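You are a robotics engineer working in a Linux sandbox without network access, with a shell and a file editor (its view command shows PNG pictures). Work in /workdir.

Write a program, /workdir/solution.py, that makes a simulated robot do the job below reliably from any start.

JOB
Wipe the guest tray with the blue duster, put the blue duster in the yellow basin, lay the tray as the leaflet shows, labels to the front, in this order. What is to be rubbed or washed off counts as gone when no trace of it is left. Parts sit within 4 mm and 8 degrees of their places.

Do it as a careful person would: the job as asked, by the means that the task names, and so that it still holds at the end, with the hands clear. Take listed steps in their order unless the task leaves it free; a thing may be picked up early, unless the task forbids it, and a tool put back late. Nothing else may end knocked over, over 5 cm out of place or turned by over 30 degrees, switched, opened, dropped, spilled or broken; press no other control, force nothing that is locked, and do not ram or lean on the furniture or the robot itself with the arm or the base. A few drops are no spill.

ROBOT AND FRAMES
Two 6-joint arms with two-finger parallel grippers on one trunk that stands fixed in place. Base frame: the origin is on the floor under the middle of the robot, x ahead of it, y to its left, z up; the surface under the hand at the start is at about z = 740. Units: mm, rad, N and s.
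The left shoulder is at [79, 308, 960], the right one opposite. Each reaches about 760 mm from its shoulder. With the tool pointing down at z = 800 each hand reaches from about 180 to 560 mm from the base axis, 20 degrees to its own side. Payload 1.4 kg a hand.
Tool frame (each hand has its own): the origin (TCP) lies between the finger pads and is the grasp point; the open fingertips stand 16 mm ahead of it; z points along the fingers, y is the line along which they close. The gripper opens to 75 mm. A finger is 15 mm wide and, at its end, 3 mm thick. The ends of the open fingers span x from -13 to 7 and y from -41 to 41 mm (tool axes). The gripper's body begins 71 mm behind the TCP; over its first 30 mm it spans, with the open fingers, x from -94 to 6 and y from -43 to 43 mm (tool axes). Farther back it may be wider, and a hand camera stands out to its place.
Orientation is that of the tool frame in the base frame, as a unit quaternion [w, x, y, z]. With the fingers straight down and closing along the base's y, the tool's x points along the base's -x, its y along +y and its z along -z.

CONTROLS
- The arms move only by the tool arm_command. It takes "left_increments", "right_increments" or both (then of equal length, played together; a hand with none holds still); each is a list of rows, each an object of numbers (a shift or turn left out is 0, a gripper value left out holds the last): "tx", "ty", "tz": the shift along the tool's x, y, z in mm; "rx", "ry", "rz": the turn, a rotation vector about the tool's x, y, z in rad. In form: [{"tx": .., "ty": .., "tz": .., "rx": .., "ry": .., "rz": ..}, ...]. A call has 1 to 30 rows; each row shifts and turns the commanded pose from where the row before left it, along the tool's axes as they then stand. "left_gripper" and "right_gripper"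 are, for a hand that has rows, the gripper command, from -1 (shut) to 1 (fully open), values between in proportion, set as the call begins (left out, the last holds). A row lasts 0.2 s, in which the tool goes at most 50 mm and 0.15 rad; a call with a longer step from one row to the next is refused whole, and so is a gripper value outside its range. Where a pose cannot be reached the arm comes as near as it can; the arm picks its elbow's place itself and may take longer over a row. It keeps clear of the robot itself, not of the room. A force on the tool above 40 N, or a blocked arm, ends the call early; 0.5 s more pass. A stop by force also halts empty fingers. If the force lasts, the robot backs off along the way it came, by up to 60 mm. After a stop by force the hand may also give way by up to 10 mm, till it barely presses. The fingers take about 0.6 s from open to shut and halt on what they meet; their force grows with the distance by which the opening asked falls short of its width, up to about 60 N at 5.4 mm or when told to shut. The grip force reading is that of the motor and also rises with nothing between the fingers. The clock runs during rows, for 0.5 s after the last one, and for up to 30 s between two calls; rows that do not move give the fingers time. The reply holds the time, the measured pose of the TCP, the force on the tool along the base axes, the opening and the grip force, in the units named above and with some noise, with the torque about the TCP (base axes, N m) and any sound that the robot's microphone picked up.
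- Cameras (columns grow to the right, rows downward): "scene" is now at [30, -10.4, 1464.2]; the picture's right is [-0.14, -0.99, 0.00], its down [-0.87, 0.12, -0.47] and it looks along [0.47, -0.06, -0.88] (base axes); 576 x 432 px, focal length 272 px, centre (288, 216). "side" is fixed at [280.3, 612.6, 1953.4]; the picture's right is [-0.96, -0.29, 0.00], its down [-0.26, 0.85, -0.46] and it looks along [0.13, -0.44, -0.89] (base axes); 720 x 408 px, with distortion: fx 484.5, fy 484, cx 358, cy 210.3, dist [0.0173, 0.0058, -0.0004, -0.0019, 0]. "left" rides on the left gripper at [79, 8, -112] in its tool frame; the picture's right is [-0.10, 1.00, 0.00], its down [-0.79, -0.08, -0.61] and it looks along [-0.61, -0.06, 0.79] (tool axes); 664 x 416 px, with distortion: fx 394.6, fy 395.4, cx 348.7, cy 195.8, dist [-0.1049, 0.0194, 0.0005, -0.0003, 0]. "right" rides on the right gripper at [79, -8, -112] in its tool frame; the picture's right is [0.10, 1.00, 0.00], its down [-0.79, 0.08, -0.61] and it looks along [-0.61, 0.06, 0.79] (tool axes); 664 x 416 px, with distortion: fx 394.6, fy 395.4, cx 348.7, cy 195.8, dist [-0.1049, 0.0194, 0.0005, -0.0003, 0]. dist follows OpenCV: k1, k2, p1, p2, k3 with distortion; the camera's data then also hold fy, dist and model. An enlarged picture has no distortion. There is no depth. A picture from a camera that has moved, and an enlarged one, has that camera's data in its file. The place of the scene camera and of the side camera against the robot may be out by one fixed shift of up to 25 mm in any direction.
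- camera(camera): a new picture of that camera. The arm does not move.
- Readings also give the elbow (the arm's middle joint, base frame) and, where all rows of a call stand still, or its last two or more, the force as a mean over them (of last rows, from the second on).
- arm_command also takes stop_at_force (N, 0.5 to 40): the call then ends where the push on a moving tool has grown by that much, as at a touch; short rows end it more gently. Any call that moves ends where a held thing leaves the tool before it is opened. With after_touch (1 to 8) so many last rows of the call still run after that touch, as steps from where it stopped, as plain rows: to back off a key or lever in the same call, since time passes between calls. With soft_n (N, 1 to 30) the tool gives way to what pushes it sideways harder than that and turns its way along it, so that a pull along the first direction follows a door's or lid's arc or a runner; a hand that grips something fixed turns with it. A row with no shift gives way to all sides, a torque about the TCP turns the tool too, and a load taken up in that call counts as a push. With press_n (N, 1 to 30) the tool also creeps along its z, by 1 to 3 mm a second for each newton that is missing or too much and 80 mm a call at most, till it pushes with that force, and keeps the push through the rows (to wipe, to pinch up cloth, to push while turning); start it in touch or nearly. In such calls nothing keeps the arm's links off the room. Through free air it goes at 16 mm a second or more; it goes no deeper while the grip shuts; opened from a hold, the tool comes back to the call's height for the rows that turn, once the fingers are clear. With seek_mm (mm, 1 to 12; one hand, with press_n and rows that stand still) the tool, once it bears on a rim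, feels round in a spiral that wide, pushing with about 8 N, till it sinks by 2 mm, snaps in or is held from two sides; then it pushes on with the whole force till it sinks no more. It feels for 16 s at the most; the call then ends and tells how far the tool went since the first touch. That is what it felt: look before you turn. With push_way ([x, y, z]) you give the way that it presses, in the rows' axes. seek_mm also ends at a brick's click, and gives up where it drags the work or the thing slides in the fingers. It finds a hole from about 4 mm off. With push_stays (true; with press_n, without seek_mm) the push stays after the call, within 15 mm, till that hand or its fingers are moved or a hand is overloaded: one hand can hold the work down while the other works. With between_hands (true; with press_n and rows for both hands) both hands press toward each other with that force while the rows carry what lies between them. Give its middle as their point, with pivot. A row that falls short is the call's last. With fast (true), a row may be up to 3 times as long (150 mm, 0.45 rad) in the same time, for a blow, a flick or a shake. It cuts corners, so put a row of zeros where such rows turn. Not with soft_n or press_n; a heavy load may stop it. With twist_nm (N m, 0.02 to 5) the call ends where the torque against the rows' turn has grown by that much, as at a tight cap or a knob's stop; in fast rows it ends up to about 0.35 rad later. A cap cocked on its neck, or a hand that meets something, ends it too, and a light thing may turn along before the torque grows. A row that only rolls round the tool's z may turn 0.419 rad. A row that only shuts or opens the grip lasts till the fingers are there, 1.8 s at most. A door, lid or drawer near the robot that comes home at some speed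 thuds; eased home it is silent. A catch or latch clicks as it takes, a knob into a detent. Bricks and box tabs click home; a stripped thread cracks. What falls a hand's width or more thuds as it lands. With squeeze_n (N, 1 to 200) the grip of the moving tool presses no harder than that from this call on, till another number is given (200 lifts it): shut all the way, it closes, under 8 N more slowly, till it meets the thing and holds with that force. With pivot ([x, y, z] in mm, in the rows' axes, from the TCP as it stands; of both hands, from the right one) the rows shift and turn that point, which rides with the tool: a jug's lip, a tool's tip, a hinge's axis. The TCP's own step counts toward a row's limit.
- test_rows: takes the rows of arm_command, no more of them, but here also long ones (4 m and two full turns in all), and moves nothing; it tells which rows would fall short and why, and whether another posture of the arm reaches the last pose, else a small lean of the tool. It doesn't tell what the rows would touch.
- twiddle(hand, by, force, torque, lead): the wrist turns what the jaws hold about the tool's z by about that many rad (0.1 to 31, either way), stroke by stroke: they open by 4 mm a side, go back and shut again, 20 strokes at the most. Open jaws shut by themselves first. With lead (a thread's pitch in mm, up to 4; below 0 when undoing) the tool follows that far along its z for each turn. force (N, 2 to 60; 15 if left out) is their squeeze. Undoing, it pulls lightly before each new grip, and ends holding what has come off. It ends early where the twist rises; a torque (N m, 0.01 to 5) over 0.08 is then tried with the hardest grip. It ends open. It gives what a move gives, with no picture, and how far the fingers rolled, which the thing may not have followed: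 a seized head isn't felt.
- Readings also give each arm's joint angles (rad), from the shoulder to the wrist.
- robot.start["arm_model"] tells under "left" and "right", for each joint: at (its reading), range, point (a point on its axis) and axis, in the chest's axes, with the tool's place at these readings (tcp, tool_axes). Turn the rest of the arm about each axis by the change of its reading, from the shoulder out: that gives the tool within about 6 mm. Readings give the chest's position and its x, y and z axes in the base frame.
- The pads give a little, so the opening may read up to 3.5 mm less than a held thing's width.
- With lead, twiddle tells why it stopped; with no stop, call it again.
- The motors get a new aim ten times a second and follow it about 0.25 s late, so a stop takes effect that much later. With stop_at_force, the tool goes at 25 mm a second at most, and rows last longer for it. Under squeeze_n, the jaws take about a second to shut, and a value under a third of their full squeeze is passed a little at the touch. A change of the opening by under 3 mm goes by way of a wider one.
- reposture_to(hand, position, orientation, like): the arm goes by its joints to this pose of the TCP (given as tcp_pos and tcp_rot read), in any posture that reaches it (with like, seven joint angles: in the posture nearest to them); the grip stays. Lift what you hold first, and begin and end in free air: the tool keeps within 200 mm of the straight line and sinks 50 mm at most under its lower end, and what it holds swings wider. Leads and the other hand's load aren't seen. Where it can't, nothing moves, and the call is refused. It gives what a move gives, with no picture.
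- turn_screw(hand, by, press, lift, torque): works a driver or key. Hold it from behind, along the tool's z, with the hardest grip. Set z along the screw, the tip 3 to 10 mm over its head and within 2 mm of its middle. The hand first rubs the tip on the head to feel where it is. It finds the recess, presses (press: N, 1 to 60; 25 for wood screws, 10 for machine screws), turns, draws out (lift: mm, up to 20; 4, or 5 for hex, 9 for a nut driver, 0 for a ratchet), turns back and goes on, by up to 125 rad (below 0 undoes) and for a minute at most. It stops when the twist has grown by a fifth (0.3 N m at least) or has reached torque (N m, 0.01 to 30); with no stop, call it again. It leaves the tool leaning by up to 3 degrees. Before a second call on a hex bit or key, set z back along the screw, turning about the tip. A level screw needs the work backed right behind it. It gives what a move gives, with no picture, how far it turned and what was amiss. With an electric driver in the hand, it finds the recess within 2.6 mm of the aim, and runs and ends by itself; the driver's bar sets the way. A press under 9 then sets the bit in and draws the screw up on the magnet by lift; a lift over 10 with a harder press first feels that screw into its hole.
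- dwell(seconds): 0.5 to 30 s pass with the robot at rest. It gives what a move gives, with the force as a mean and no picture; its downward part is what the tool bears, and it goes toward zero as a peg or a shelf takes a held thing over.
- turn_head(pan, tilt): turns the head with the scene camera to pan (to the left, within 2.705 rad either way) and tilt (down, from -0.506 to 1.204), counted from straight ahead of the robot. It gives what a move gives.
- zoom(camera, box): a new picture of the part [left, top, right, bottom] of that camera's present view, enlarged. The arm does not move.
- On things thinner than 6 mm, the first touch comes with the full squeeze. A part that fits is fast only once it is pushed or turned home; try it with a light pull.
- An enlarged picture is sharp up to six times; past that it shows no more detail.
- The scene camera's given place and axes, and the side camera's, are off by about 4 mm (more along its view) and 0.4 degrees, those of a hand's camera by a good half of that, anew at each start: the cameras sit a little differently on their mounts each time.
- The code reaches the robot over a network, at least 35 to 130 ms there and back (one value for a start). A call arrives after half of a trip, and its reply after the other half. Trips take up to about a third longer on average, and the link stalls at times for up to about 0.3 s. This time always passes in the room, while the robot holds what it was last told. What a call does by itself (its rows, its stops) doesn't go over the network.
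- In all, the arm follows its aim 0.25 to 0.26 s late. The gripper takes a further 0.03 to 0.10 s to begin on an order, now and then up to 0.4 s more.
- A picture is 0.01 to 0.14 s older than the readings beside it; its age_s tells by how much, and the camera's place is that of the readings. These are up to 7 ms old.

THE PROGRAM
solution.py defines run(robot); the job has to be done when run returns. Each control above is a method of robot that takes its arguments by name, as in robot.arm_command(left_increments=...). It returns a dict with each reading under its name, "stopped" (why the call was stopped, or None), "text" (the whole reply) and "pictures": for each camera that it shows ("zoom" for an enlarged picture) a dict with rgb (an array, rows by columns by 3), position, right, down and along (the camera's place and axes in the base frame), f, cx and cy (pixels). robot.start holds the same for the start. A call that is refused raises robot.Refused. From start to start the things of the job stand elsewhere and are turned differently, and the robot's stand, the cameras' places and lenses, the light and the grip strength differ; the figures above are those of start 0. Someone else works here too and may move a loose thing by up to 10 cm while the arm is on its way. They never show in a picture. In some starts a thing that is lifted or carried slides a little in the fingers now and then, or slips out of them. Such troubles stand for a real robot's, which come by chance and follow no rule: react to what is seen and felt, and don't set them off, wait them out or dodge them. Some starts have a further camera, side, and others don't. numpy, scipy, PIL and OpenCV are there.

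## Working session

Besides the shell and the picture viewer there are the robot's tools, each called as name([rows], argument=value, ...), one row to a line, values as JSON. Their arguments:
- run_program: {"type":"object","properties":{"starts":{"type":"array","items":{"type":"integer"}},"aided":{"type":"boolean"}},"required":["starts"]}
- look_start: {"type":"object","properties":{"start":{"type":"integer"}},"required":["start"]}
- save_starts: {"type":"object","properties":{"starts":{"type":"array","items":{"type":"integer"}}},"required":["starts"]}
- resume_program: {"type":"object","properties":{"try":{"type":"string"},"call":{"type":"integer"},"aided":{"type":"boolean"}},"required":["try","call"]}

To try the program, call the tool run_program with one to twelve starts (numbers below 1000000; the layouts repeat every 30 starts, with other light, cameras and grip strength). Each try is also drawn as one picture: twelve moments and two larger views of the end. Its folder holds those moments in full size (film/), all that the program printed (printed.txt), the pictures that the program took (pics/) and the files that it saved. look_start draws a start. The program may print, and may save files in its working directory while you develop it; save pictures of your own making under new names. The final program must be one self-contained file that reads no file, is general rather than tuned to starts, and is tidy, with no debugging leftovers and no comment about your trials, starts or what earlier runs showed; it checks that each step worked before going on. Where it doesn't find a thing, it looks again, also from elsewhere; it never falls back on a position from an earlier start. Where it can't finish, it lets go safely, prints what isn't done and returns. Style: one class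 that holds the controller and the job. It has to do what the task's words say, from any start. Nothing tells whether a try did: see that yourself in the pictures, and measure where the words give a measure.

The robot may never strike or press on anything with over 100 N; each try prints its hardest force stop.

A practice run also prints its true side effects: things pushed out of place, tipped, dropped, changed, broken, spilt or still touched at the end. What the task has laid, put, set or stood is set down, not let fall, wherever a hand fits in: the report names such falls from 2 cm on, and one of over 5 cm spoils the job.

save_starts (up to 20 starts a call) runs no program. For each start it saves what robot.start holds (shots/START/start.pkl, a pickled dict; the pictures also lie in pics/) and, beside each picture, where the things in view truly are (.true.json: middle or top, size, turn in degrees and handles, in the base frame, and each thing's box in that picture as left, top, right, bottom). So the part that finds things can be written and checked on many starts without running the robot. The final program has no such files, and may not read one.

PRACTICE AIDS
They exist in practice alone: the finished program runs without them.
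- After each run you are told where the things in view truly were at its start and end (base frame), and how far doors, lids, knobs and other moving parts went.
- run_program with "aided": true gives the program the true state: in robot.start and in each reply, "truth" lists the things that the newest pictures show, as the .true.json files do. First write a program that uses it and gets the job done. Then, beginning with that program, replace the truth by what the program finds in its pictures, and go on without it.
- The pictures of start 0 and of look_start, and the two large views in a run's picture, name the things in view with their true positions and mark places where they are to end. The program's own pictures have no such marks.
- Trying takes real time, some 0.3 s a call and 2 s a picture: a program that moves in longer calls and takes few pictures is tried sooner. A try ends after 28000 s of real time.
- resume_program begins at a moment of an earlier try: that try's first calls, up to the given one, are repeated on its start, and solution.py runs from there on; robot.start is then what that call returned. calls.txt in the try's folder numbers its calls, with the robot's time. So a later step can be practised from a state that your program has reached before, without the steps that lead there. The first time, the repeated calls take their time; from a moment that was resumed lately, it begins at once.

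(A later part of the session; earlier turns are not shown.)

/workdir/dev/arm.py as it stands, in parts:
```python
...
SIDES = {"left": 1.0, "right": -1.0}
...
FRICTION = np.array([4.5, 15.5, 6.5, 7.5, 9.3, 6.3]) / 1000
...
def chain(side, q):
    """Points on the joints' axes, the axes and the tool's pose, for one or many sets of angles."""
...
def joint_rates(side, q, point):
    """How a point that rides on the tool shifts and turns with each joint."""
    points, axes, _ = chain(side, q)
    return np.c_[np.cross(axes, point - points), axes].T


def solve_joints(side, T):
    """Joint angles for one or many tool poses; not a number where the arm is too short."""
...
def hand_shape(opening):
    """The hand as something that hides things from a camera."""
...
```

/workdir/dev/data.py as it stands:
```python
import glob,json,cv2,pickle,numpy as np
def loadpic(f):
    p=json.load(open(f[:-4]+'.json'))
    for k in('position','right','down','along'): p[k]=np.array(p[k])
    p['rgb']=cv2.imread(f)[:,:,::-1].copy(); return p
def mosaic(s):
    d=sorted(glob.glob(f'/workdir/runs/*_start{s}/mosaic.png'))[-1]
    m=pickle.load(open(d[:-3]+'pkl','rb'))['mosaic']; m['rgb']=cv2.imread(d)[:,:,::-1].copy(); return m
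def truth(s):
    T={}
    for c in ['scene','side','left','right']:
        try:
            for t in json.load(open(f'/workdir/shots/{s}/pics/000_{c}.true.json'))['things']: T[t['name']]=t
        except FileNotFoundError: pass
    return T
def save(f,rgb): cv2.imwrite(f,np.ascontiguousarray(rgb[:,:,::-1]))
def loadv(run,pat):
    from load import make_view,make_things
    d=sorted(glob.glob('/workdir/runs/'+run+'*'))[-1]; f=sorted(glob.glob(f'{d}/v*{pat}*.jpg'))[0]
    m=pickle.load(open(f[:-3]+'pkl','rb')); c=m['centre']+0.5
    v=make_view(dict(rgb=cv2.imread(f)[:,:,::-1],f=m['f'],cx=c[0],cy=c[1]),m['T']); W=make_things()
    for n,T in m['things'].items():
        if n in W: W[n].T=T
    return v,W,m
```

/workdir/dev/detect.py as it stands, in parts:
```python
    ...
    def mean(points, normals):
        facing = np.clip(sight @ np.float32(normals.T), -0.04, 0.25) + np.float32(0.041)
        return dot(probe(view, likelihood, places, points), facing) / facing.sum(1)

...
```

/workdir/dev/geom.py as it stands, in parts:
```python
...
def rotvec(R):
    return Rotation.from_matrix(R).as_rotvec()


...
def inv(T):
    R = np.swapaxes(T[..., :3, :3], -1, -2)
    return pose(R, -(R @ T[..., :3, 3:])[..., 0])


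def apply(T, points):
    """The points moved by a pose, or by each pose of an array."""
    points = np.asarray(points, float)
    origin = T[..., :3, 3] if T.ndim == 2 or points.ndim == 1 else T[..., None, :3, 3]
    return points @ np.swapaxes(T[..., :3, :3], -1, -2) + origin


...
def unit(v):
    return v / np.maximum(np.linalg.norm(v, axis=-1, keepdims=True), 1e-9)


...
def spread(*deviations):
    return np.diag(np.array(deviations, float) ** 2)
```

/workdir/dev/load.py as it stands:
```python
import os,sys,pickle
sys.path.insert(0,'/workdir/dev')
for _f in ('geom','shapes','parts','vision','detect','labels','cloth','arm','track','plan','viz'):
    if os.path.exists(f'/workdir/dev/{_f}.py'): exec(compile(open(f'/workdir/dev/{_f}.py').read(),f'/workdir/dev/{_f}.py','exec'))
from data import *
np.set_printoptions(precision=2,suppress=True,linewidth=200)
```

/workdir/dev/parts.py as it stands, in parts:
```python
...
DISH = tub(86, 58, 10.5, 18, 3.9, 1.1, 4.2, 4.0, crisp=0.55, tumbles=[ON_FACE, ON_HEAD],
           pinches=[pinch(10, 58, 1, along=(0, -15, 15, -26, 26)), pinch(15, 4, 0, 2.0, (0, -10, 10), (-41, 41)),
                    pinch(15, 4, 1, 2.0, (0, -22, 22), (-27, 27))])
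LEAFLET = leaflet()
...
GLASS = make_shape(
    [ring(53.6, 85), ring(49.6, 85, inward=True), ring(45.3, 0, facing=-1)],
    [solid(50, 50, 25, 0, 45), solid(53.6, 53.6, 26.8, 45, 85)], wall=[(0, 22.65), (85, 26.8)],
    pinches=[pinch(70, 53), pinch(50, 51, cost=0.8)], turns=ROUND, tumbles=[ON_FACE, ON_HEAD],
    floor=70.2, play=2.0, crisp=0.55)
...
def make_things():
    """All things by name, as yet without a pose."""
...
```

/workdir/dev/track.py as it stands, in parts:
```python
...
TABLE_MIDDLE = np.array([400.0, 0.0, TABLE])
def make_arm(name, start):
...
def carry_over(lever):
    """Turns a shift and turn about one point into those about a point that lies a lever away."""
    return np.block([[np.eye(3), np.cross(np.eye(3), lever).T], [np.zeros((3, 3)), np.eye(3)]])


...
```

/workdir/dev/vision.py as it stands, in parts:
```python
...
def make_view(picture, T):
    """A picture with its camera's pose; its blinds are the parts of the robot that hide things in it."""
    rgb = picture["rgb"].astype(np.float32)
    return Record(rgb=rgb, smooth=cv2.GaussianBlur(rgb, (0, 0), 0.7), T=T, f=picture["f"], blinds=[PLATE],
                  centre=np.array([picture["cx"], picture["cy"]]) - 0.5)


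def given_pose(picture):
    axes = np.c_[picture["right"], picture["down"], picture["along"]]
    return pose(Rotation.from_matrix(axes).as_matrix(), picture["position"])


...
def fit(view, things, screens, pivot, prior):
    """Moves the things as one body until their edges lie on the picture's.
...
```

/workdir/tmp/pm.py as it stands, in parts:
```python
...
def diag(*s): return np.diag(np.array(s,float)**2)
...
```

View /workdir/tmp/a.png

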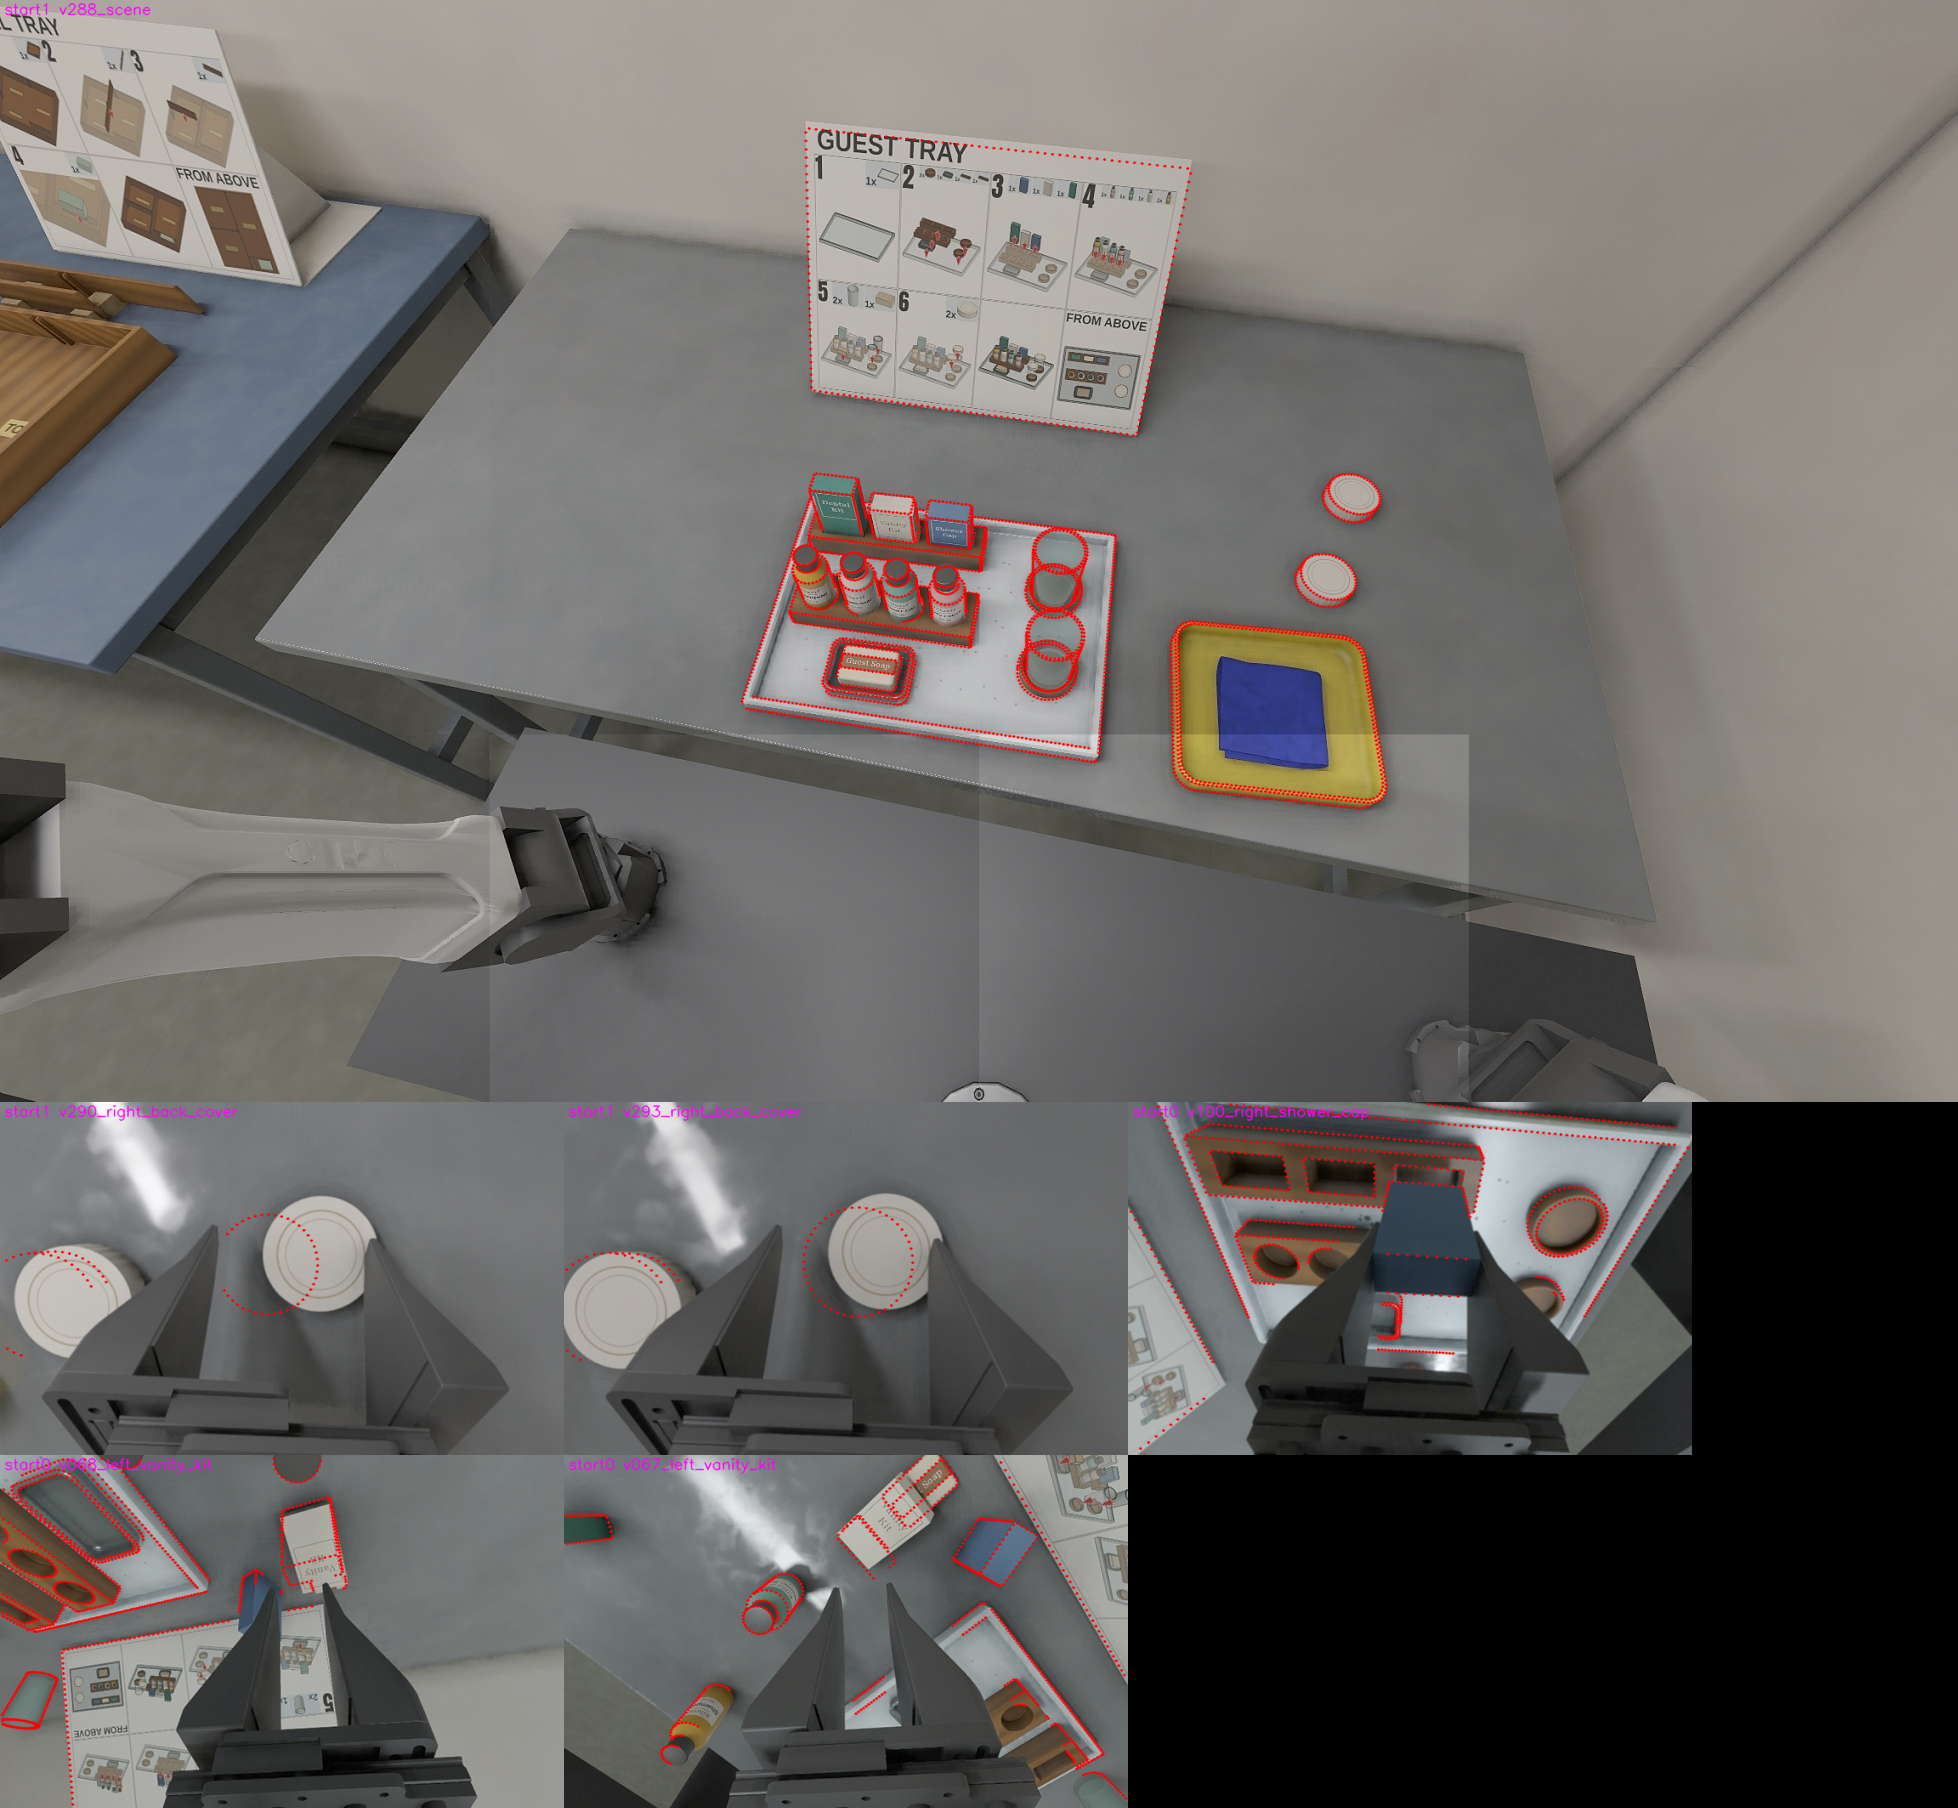

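```bash
cd /workdir; ls runs/019_start1/pics | sed -n '8,14p;40,46p'; cat runs/019_start1/pics/$(ls runs/019_start1/pics | grep json | sed -n 30p); cat tmp/errfit.py | head -60; grep -n "v28[89]\|v29[023]" runs/019_start1/trace.txt
```

```text
000_side.png
008_scene.json
008_scene.png
009_zoom.json
009_zoom.png
010_zoom.json
010_zoom.png
029_zoom.png
032_zoom.json
032_zoom.png
034_zoom.json
034_zoom.png
039_zoom.json
039_zoom.png
{"position": [381.9, 276.1, 909.7], "right": [0.9996, -0.021, 0.021], "down": [-0.0295, -0.771, 0.6363], "along": [0.0028, -0.6366, -0.7712], "f": 353.4, "cx": 350.3, "cy": 195.0, "age_s": 0.036}from load import *
import kin
D=pickle.load(open('/workdir/tmp/err.pkl','rb'))
def chain(h,q):
    A=rz(q[0]); o=np.array([60,300*kin.SIGN[h],960.]); O=[o];X=[UP]; p=o+A@[20,0,0]
    for k,l in ((1,[0,0,264]),(2,[-60,0,245]),(3,[0,0,74])):
        O.append(p);X.append(A[:,1]); A=A@ry(q[k]); p=p+A@l
    O.append(p);X.append(A[:,0]);A=A@rx(q[4]);O.append(p);X.append(A[:,2]);A=A@rz(q[5])
    return np.array(O),np.array(X),pose(A,p+A@[44,0,166.3])
def torque(h,q):
    O,X,T=chain(h,q); C=[(O[1]+O[2])/2,(O[2]+O[3])/2,O[4],apply(T,[-44,0,-100]),apply(T,[-44,0,-100])]; m=[1.3,1.0,0.45,0.4,0.6]
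    return np.array([0]+[sum(X[j]@np.cross(C[i]-O[j],[0,0,-9.81*m[i]]) for i in range(j-1,5))/1000 for j in range(1,6)])
def feats(d,prev,use):
    O,X,T=chain(d['h'],d['q']); c=d['cam0'][:3,3]; J=np.r_[np.cross(X,c-O).T,X.T]; F={}
    F['off']=(J,[.03]*6)
    F['mount']=(np.kron(np.eye(2),T[:3,:3]),[2.5]*3+[.004]*3)
    B=np.eye(6); B[:3,3:]=np.cross(np.eye(3),c-O[0]).T; F['base']=(B,[2]*3+[.005]*3)
    tq=torque(d['h'],d['q']); F['flex']=(J*tq,[.001,.003,.003,.01,.01,.01])
    F['dir']=(J*np.sign(d['q']-prev),[.005]*6); F['load']=(J*np.tanh(tq/0.1),[.005]*6)
    F['gain']=(J*(d['q']-[0,.6,1.3,1.2,0,0]),[.01]*6)
    F['sin']=(np.c_[J*np.sin(d['q']),J*np.cos(d['q'])],[.01]*12)
    F['sin2']=(np.c_[J*np.sin(2*d['q']),J*np.cos(2*d['q'])],[.005]*12)
    Bt=np.eye(6); Bt[:3,3:]=np.cross(np.eye(3),c-T[:3,3]).T; F['tool']=(Bt@np.kron(np.eye(2),T[:3,:3]),[3]*3+[.03]*3)
    F['len']=(np.r_[np.array([unit(O[2]-O[1]),unit(O[3]-O[2]),unit(O[4]-O[3]),X[1]]).T,np.zeros((3,4))],[1.5]*4)
    return np.hstack([F[u][0] for u in use]),np.concatenate([F[u][1] for u in use]),Bt
if __name__=='__main__':
  for use in (['off'],['off','mount'],['off','mount','base'],['off','mount','base','flex'],['off','mount','base','dir'],['off','mount','base','load'],['off','mount','base','gain'],['off','mount','base','tool'],['off','mount','base','flex','dir'],['off','mount','base','flex','dir','load'],['off','mount','base','flex','dir','load','gain'],['off','mount','base','flex','dir','load','sin','sin2'],['off','mount','base','flex','dir','load','len'],['off','mount','base','flex','dir','load','tool']):
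    res=[];TH=[]
    for s in (0,1,3,4):
      for h in('left','right'):
        S=[d for d in D if d['s']==s and d['h']==h]; prev=[kin.ik(h,kin.down([300,250*kin.SIGN[h],980]))]+[d['q'] for d in S]
        A=[];Y=[];Wt=[];B=[];good=[]
        for d,p in zip(S,prev):
            F,sg,Bt=feats(d,p,use); C=np.linalg.inv(d['info']+np.linalg.inv(spread(30,30,30,.1,.1,.1)))
            if np.sqrt(np.trace(C[:3,:3]))>5: continue
            A.append(F);Y.append(between(d['cam0'],d['cam']));Wt.append(np.linalg.inv(4*C+spread(.5,.5,.5,.002,.002,.002)));B.append(np.linalg.inv(Bt));good.append(np.sqrt(np.trace(C[:3,:3]))<1.2)
        H=sum(a.T@w@a for a,w in zip(A,Wt))+np.diag(1/sg**2); b=sum(a.T@w@y for a,w,y in zip(A,Wt,Y)); TH.append(np.linalg.solve(H,b))
        for a,w,y,bt,g in zip(A,Wt,Y,B,good):
            if g: res.append(bt@(y-a@np.linalg.solve(H-a.T@w@a,b-a.T@w@y)))
    res=np.array(res); r=np.sqrt((res**2).mean(0)); print(use,len(res),r[:3],np.degrees(r[3:]))
    if len(use)==6: 
        TH=np.array(TH); TH[:,[6,7,8,12,13,14]]/=1000; np.set_printoptions(linewidth=260); print((TH*1000).round().astype(int))
2284:  overview v288_scene
2293:  look v289_right_back_cover <sup 0.00 n0 [0. 0. 0.] [0. 0. 0.]> 
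2296:  look v290_right_back_cover <sup 0.17 n30 [-0.2 -2.3 -0.7] [-3. -1. -1.]> 
2315:  look v292_right_back_cover <sup 0.00 n0 [0. 0. 0.] [0. 0. 0.]> 
2318:  look v293_right_back_cover <sup 0.71 n31 [ 4.8 -2.2  0.8] [ -7. -11.  -2.]> 
```

```bash
cd /workdir; cat > dev/views.py <<'E'
from load import *
import json,re
def load_view(f):
    m=pickle.load(open(f[:-3]+'pkl','rb')); c=m['centre']+0.5
    v=make_view(dict(rgb=cv2.imread(f)[:,:,::-1],f=m['f'],cx=c[0],cy=c[1]),m['T']); W=make_things()
    for n,T in m['things'].items(): W[n].T=T
    held=m.get('held'); st=[t for t in W.values() if t.T is not None and t.name!=held]
    if 'tool' in m:
        v.blinds.append(Record(T=m['tool'],shape=hand_shape(m['gap'])))
    v.screens=st+v.blinds
    if held:
        W[held].T=m['tool']@m['grip']; v.screens.append(Record(T=W[held].T,shape=W[held].shape))
    return v,W,m,st
def hand_views(d):
    """file, arm, given camera pose, lag"""
    J=[json.load(open(f)) for f in sorted(glob.glob(d+'/pics/*_zoom.json'),key=lambda f:int(os.path.basename(f).split('_')[0]))]
    J=[j for j in J if j['f']<600]; out=[]; lag={}; held=None
    for l in open(d+'/trace.txt'):
        m=re.match(r'  #\d+ [\d.]+ arm .*(left|right)_in?=.* lag \[([^]]*)\]',l)
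        if m: lag[m.group(1)]=np.array(m.group(2).split(),float)
        m=re.match(r'  look (v\d+_(left|right)\S*) ',l)
        if m: out.append((f'{d}/{m.group(1)}.jpg',m.group(2),given_pose(J[len(out)]),lag.get(m.group(2),np.zeros(6))))
    assert len(out)==len(J),(len(out),len(J))
    return out
E
cat > tmp/err2.py <<'E'
from views import *
for s in sys.argv[1:]:
    d=f'/workdir/runs/019_start{s}'; st0=pickle.load(open(f'/workdir/shots/{s}/start.pkl','rb')); D=[]; prev=None
    arms={n:make_arm(n,st0) for n in SIDES}
    for f,h,G,lag in hand_views(d):
        q=solve_joints(SIDES[h],G@inv(arms[h].mount))
        if prev is not None and np.abs(q-prev).max()<0.04: continue
        prev=q
        v,W,m,st=load_view(f)
        st=[t for t in st if t.shape is not LEAFLET and t.shape is not GLASS and t.shape is not DISH]
        pivot=v.T[:3,3]+220*v.T[:3,2]
        r=fit(v,st,v.screens,pivot,spread(5,5,5,.02,.02,.02))
        D.append(dict(s=int(s),f=f,h=h,q=q,lag=lag,G=G,T=inv(r.motion)@v.T,filt=v.T,pivot=pivot,info=r.information,sup=r.support,n=r.count,held=m['held'],mount=arms[h].mount))
    pickle.dump(D,open(f'/workdir/tmp/err2_{s}.pkl','wb')); print(s,len(D),flush=True)
E
cat py; (time ./py ../tmp/err2.py 0 1 2 3 4 5) 2>&1 | tail -9 & (./py ../tmp/err2.py 6 7 8 9 10 12); wait
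```

```text
#!/bin/bash
cd /workdir/dev; PYTHONPATH=/workdir/dev:$PYTHONPATH OPENBLAS_NUM_THREADS=1 exec python3 "$@"
6 356
7 200
8 235
9 181
10 176
12 200
1 205
2 218
3 155
4 175
5 278

real	2m46.411s
user	2m39.540s
sys	0m4.744s
```

```bash
cd /workdir; cat > tmp/errfit2.py <<'E'
from load import *
D=sum([pickle.load(open(f,'rb')) for f in sorted(glob.glob('/workdir/tmp/err2_*.pkl'))],[])
def torque(side,q):
    O,X,T=chain(side,q); C=[(O[1]+O[2])/2,(O[2]+O[3])/2,O[4],apply(T,[-44,0,-100]),apply(T,[-44,0,-100])]; m=[1.3,1.0,0.45,0.4,0.6]
    return np.array([0]+[sum(X[j]@np.cross(C[i]-O[j],[0,0,-9.81*m[i]]) for i in range(j-1,5))/1000 for j in range(1,6)])
def feats(d):
    q=d['q']; side=SIDES[d['h']]; O,X,T=chain(side,q); c=d['pivot']; J=joint_rates(side,q,c); F={}
    F['off']=(J,[.03]*6)
    F['mount']=(carry_over(c-d['G'][:3,3])@np.kron(np.eye(2),T[:3,:3]),[2.5]*3+[.005]*3)
    F['base']=(carry_over(c-TABLE_MIDDLE),[6,6,2]+[.005]*3)
    tq=torque(side,q); F['flex']=(J*tq,[.001,.004,.004,.015,.015,.015]); d['tq']=tq
    F['dir']=(J*np.clip(d['lag']/1000/FRICTION,-1,1),[.005]*6); F['load']=(J*np.tanh(tq/0.1),[.005]*6)
    F['gain']=(J*(q-[0,.6,1.3,1.2,0,0]),[.01]*6)
    F['sin']=(np.c_[J*np.sin(q),J*np.cos(q)],[.01]*12)
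    F['sin2']=(np.c_[J*np.sin(2*q),J*np.cos(2*q)],[.005]*12)
    F['tool']=(carry_over(c-T[:3,3])@np.kron(np.eye(2),T[:3,:3]),[3]*3+[.03]*3)
    F['len']=(np.r_[np.array([unit(O[2]-O[1]),unit(O[3]-O[2]),unit(O[4]-O[3]),X[1]]).T,np.zeros((3,4))],[1.5]*4)
    F['tilt']=(np.hstack([carry_over(c-O[k])[:,3:]@np.c_[np.cross(X[k],X[k-1] if abs(X[k]@X[k-1])<.5 else unit(O[k+1]-O[k])),np.cross(X[k],np.cross(X[k],X[k-1] if abs(X[k]@X[k-1])<.5 else unit(O[k+1]-O[k])))] for k in range(1,6) ]),[.005]*10)
    return F
G=[]
for d in D:
    if d['sup']<0.55 or d['n']<100: continue
    C=np.linalg.inv(d['info']+np.linalg.inv(spread(30,30,30,.1,.1,.1))); d['sd']=np.sqrt(np.trace(C[:3,:3]))
    if d['sd']>3: continue
    M=d['T']@inv(d['G']); r=rotvec(M[:3,:3]); 
    d['y']=np.r_[d['pivot']-apply(inv(M),d['pivot']),r]; d['W']=np.linalg.inv(4*C+spread(.6,.6,.6,.0025,.0025,.0025)); d['F']=feats(d); G.append(d)
print(len(D),len(G))
def run(use,show=()):
    res=[];TH=[];keys=[]
    for key in sorted({(d['s'],d['h']) for d in G}):
        S=[d for d in G if (d['s'],d['h'])==key]
        A=[np.hstack([d['F'][u][0] for u in use]) for d in S]; sg=np.concatenate([S[0]['F'][u][1] for u in use]); w=np.ones(len(S))
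        for it in range(3):
            H=sum(k*a.T@d['W']@a for a,d,k in zip(A,S,w))+np.diag(1/sg**2); b=sum(k*a.T@d['W']@d['y'] for a,d,k in zip(A,S,w)); th=np.linalg.solve(H,b)
            w=np.array([1/(1+(d['y']-a@th)@d['W']@(d['y']-a@th)/20) for a,d in zip(A,S)])
        TH.append(th);keys.append(key)
        for a,d,k in zip(A,S,w):
            d['res']=d['y']-a@np.linalg.solve(H-k*a.T@d['W']@a,b-k*a.T@d['W']@d['y'])
            if d['sd']<1: res.append(d['res'])
    res=np.array(res); print(use[3:],len(res),np.sqrt((res**2).mean(0))*[1,1,1,1e3,1e3,1e3],np.percentile(np.linalg.norm(res[:,:3],axis=1),[50,90,99]))
    k=0; TH=np.array(TH)
    for u in use:
        n=len(S[0]['F'][u][1]); sc=np.where(np.array(S[0]['F'][u][1])<.5,1000,1)
        if u in show: print('   ',u,'mean',(TH[:,k:k+n].mean(0)*sc).round(1),'sd',(TH[:,k:k+n].std(0)*sc).round(1))
        k+=n
    return keys,TH
if __name__=='__main__':
  np.set_printoptions(precision=2,linewidth=200,suppress=True)
  B=['off','mount','base']
  run(B,B)
  for e in (['dir'],['flex'],['load'],['gain'],['sin'],['len'],['tilt'],['dir','flex'],['dir','flex','load'],['dir','flex','gain'],['dir','flex','sin','sin2'],['dir','flex','tilt','len'],['dir','flex','tool']): run(B+e,e if len(e)<4 else ())
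  run(B+['dir','flex'],B)
E
./py ../tmp/errfit2.py
```

```text
Traceback (most recent call last):
  File "/workdir/dev/../tmp/errfit2.py", line 26, in <module>
    d['y']=np.r_[d['pivot']-apply(inv(M),d['pivot']),r]; d['W']=np.linalg.inv(4*C+spread(.6,.6,.6,.0025,.0025,.0025)); d['F']=feats(d); G.append(d)
                                                                                                                              ~~~~~^^^
  File "/workdir/dev/../tmp/errfit2.py", line 18, in feats
    F['tilt']=(np.hstack([carry_over(c-O[k])[:,3:]@np.c_[np.cross(X[k],X[k-1] if abs(X[k]@X[k-1])<.5 else unit(O[k+1]-O[k])),np.cross(X[k],np.cross(X[k],X[k-1] if abs(X[k]@X[k-1])<.5 else unit(O[k+1]-O[k])))] for k in range(1,6) ]),[.005]*10)
                                                                                                               ~^^^^^
IndexError: index 6 is out of bounds for axis 0 with size 6
```

```bash
cd /workdir; wc -l dev/*.py; ls tmp | head -100
```

```text
   161 dev/arm.py
    73 dev/cloth.py
   329 dev/ctl.py
    32 dev/ctl_job.py
   283 dev/ctl_lay.py
   104 dev/ctl_wipe.py
    24 dev/data.py
   169 dev/debug.py
   235 dev/detect.py
    99 dev/geom.py
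    41 dev/kin.py
   127 dev/labels.py
     6 dev/load.py
   189 dev/parts.py
   360 dev/plan.py
   107 dev/shapes.py
    90 dev/track.py
    24 dev/views.py
   206 dev/vision.py
    21 dev/viz.py
  2680 total
a.png
an.py
b.png
both.sh
bundle.py
c1.py
cams.pkl
closeups.pkl
d0.txt
d1.txt
det.py
e1.py
e2.py
e3.py
e4.py
e5.py
e6.py
e7.py
e8.py
e9.py
err.pkl
err.py
err2.py
err2_0.pkl
err2_1.pkl
err2_10.pkl
err2_12.pkl
err2_2.pkl
err2_3.pkl
err2_4.pkl
err2_5.pkl
err2_6.pkl
err2_7.pkl
err2_8.pkl
err2_9.pkl
errfit.py
errfit2.py
fr.py
g.py
kf.py
kinfit.py
lab0.py
lab1.py
lab2.py
lab3.py
lab4.py
leaf.py
mock.py
mont.py
nowipe.py
ov.py
plan.py
pm.py
prof.py
sh.py
show.py
soapref.npy
t.py
tr.py
v.py
v2.py
w0.pkl
w1.pkl
w10.pkl
w11.pkl
w12.pkl
w13.pkl
w14.pkl
w15.pkl
w16.pkl
w17.pkl
w18.pkl
w19.pkl
w2.pkl
w20.pkl
w21.pkl
w22.pkl
w23.pkl
w24.pkl
w25.pkl
w26.pkl
w27.pkl
w28.pkl
w29.pkl
w3.pkl
w4.pkl
w5.pkl
w6.pkl
w7.pkl
w8.pkl
w9.pkl
why.py
worlds.pkl
```

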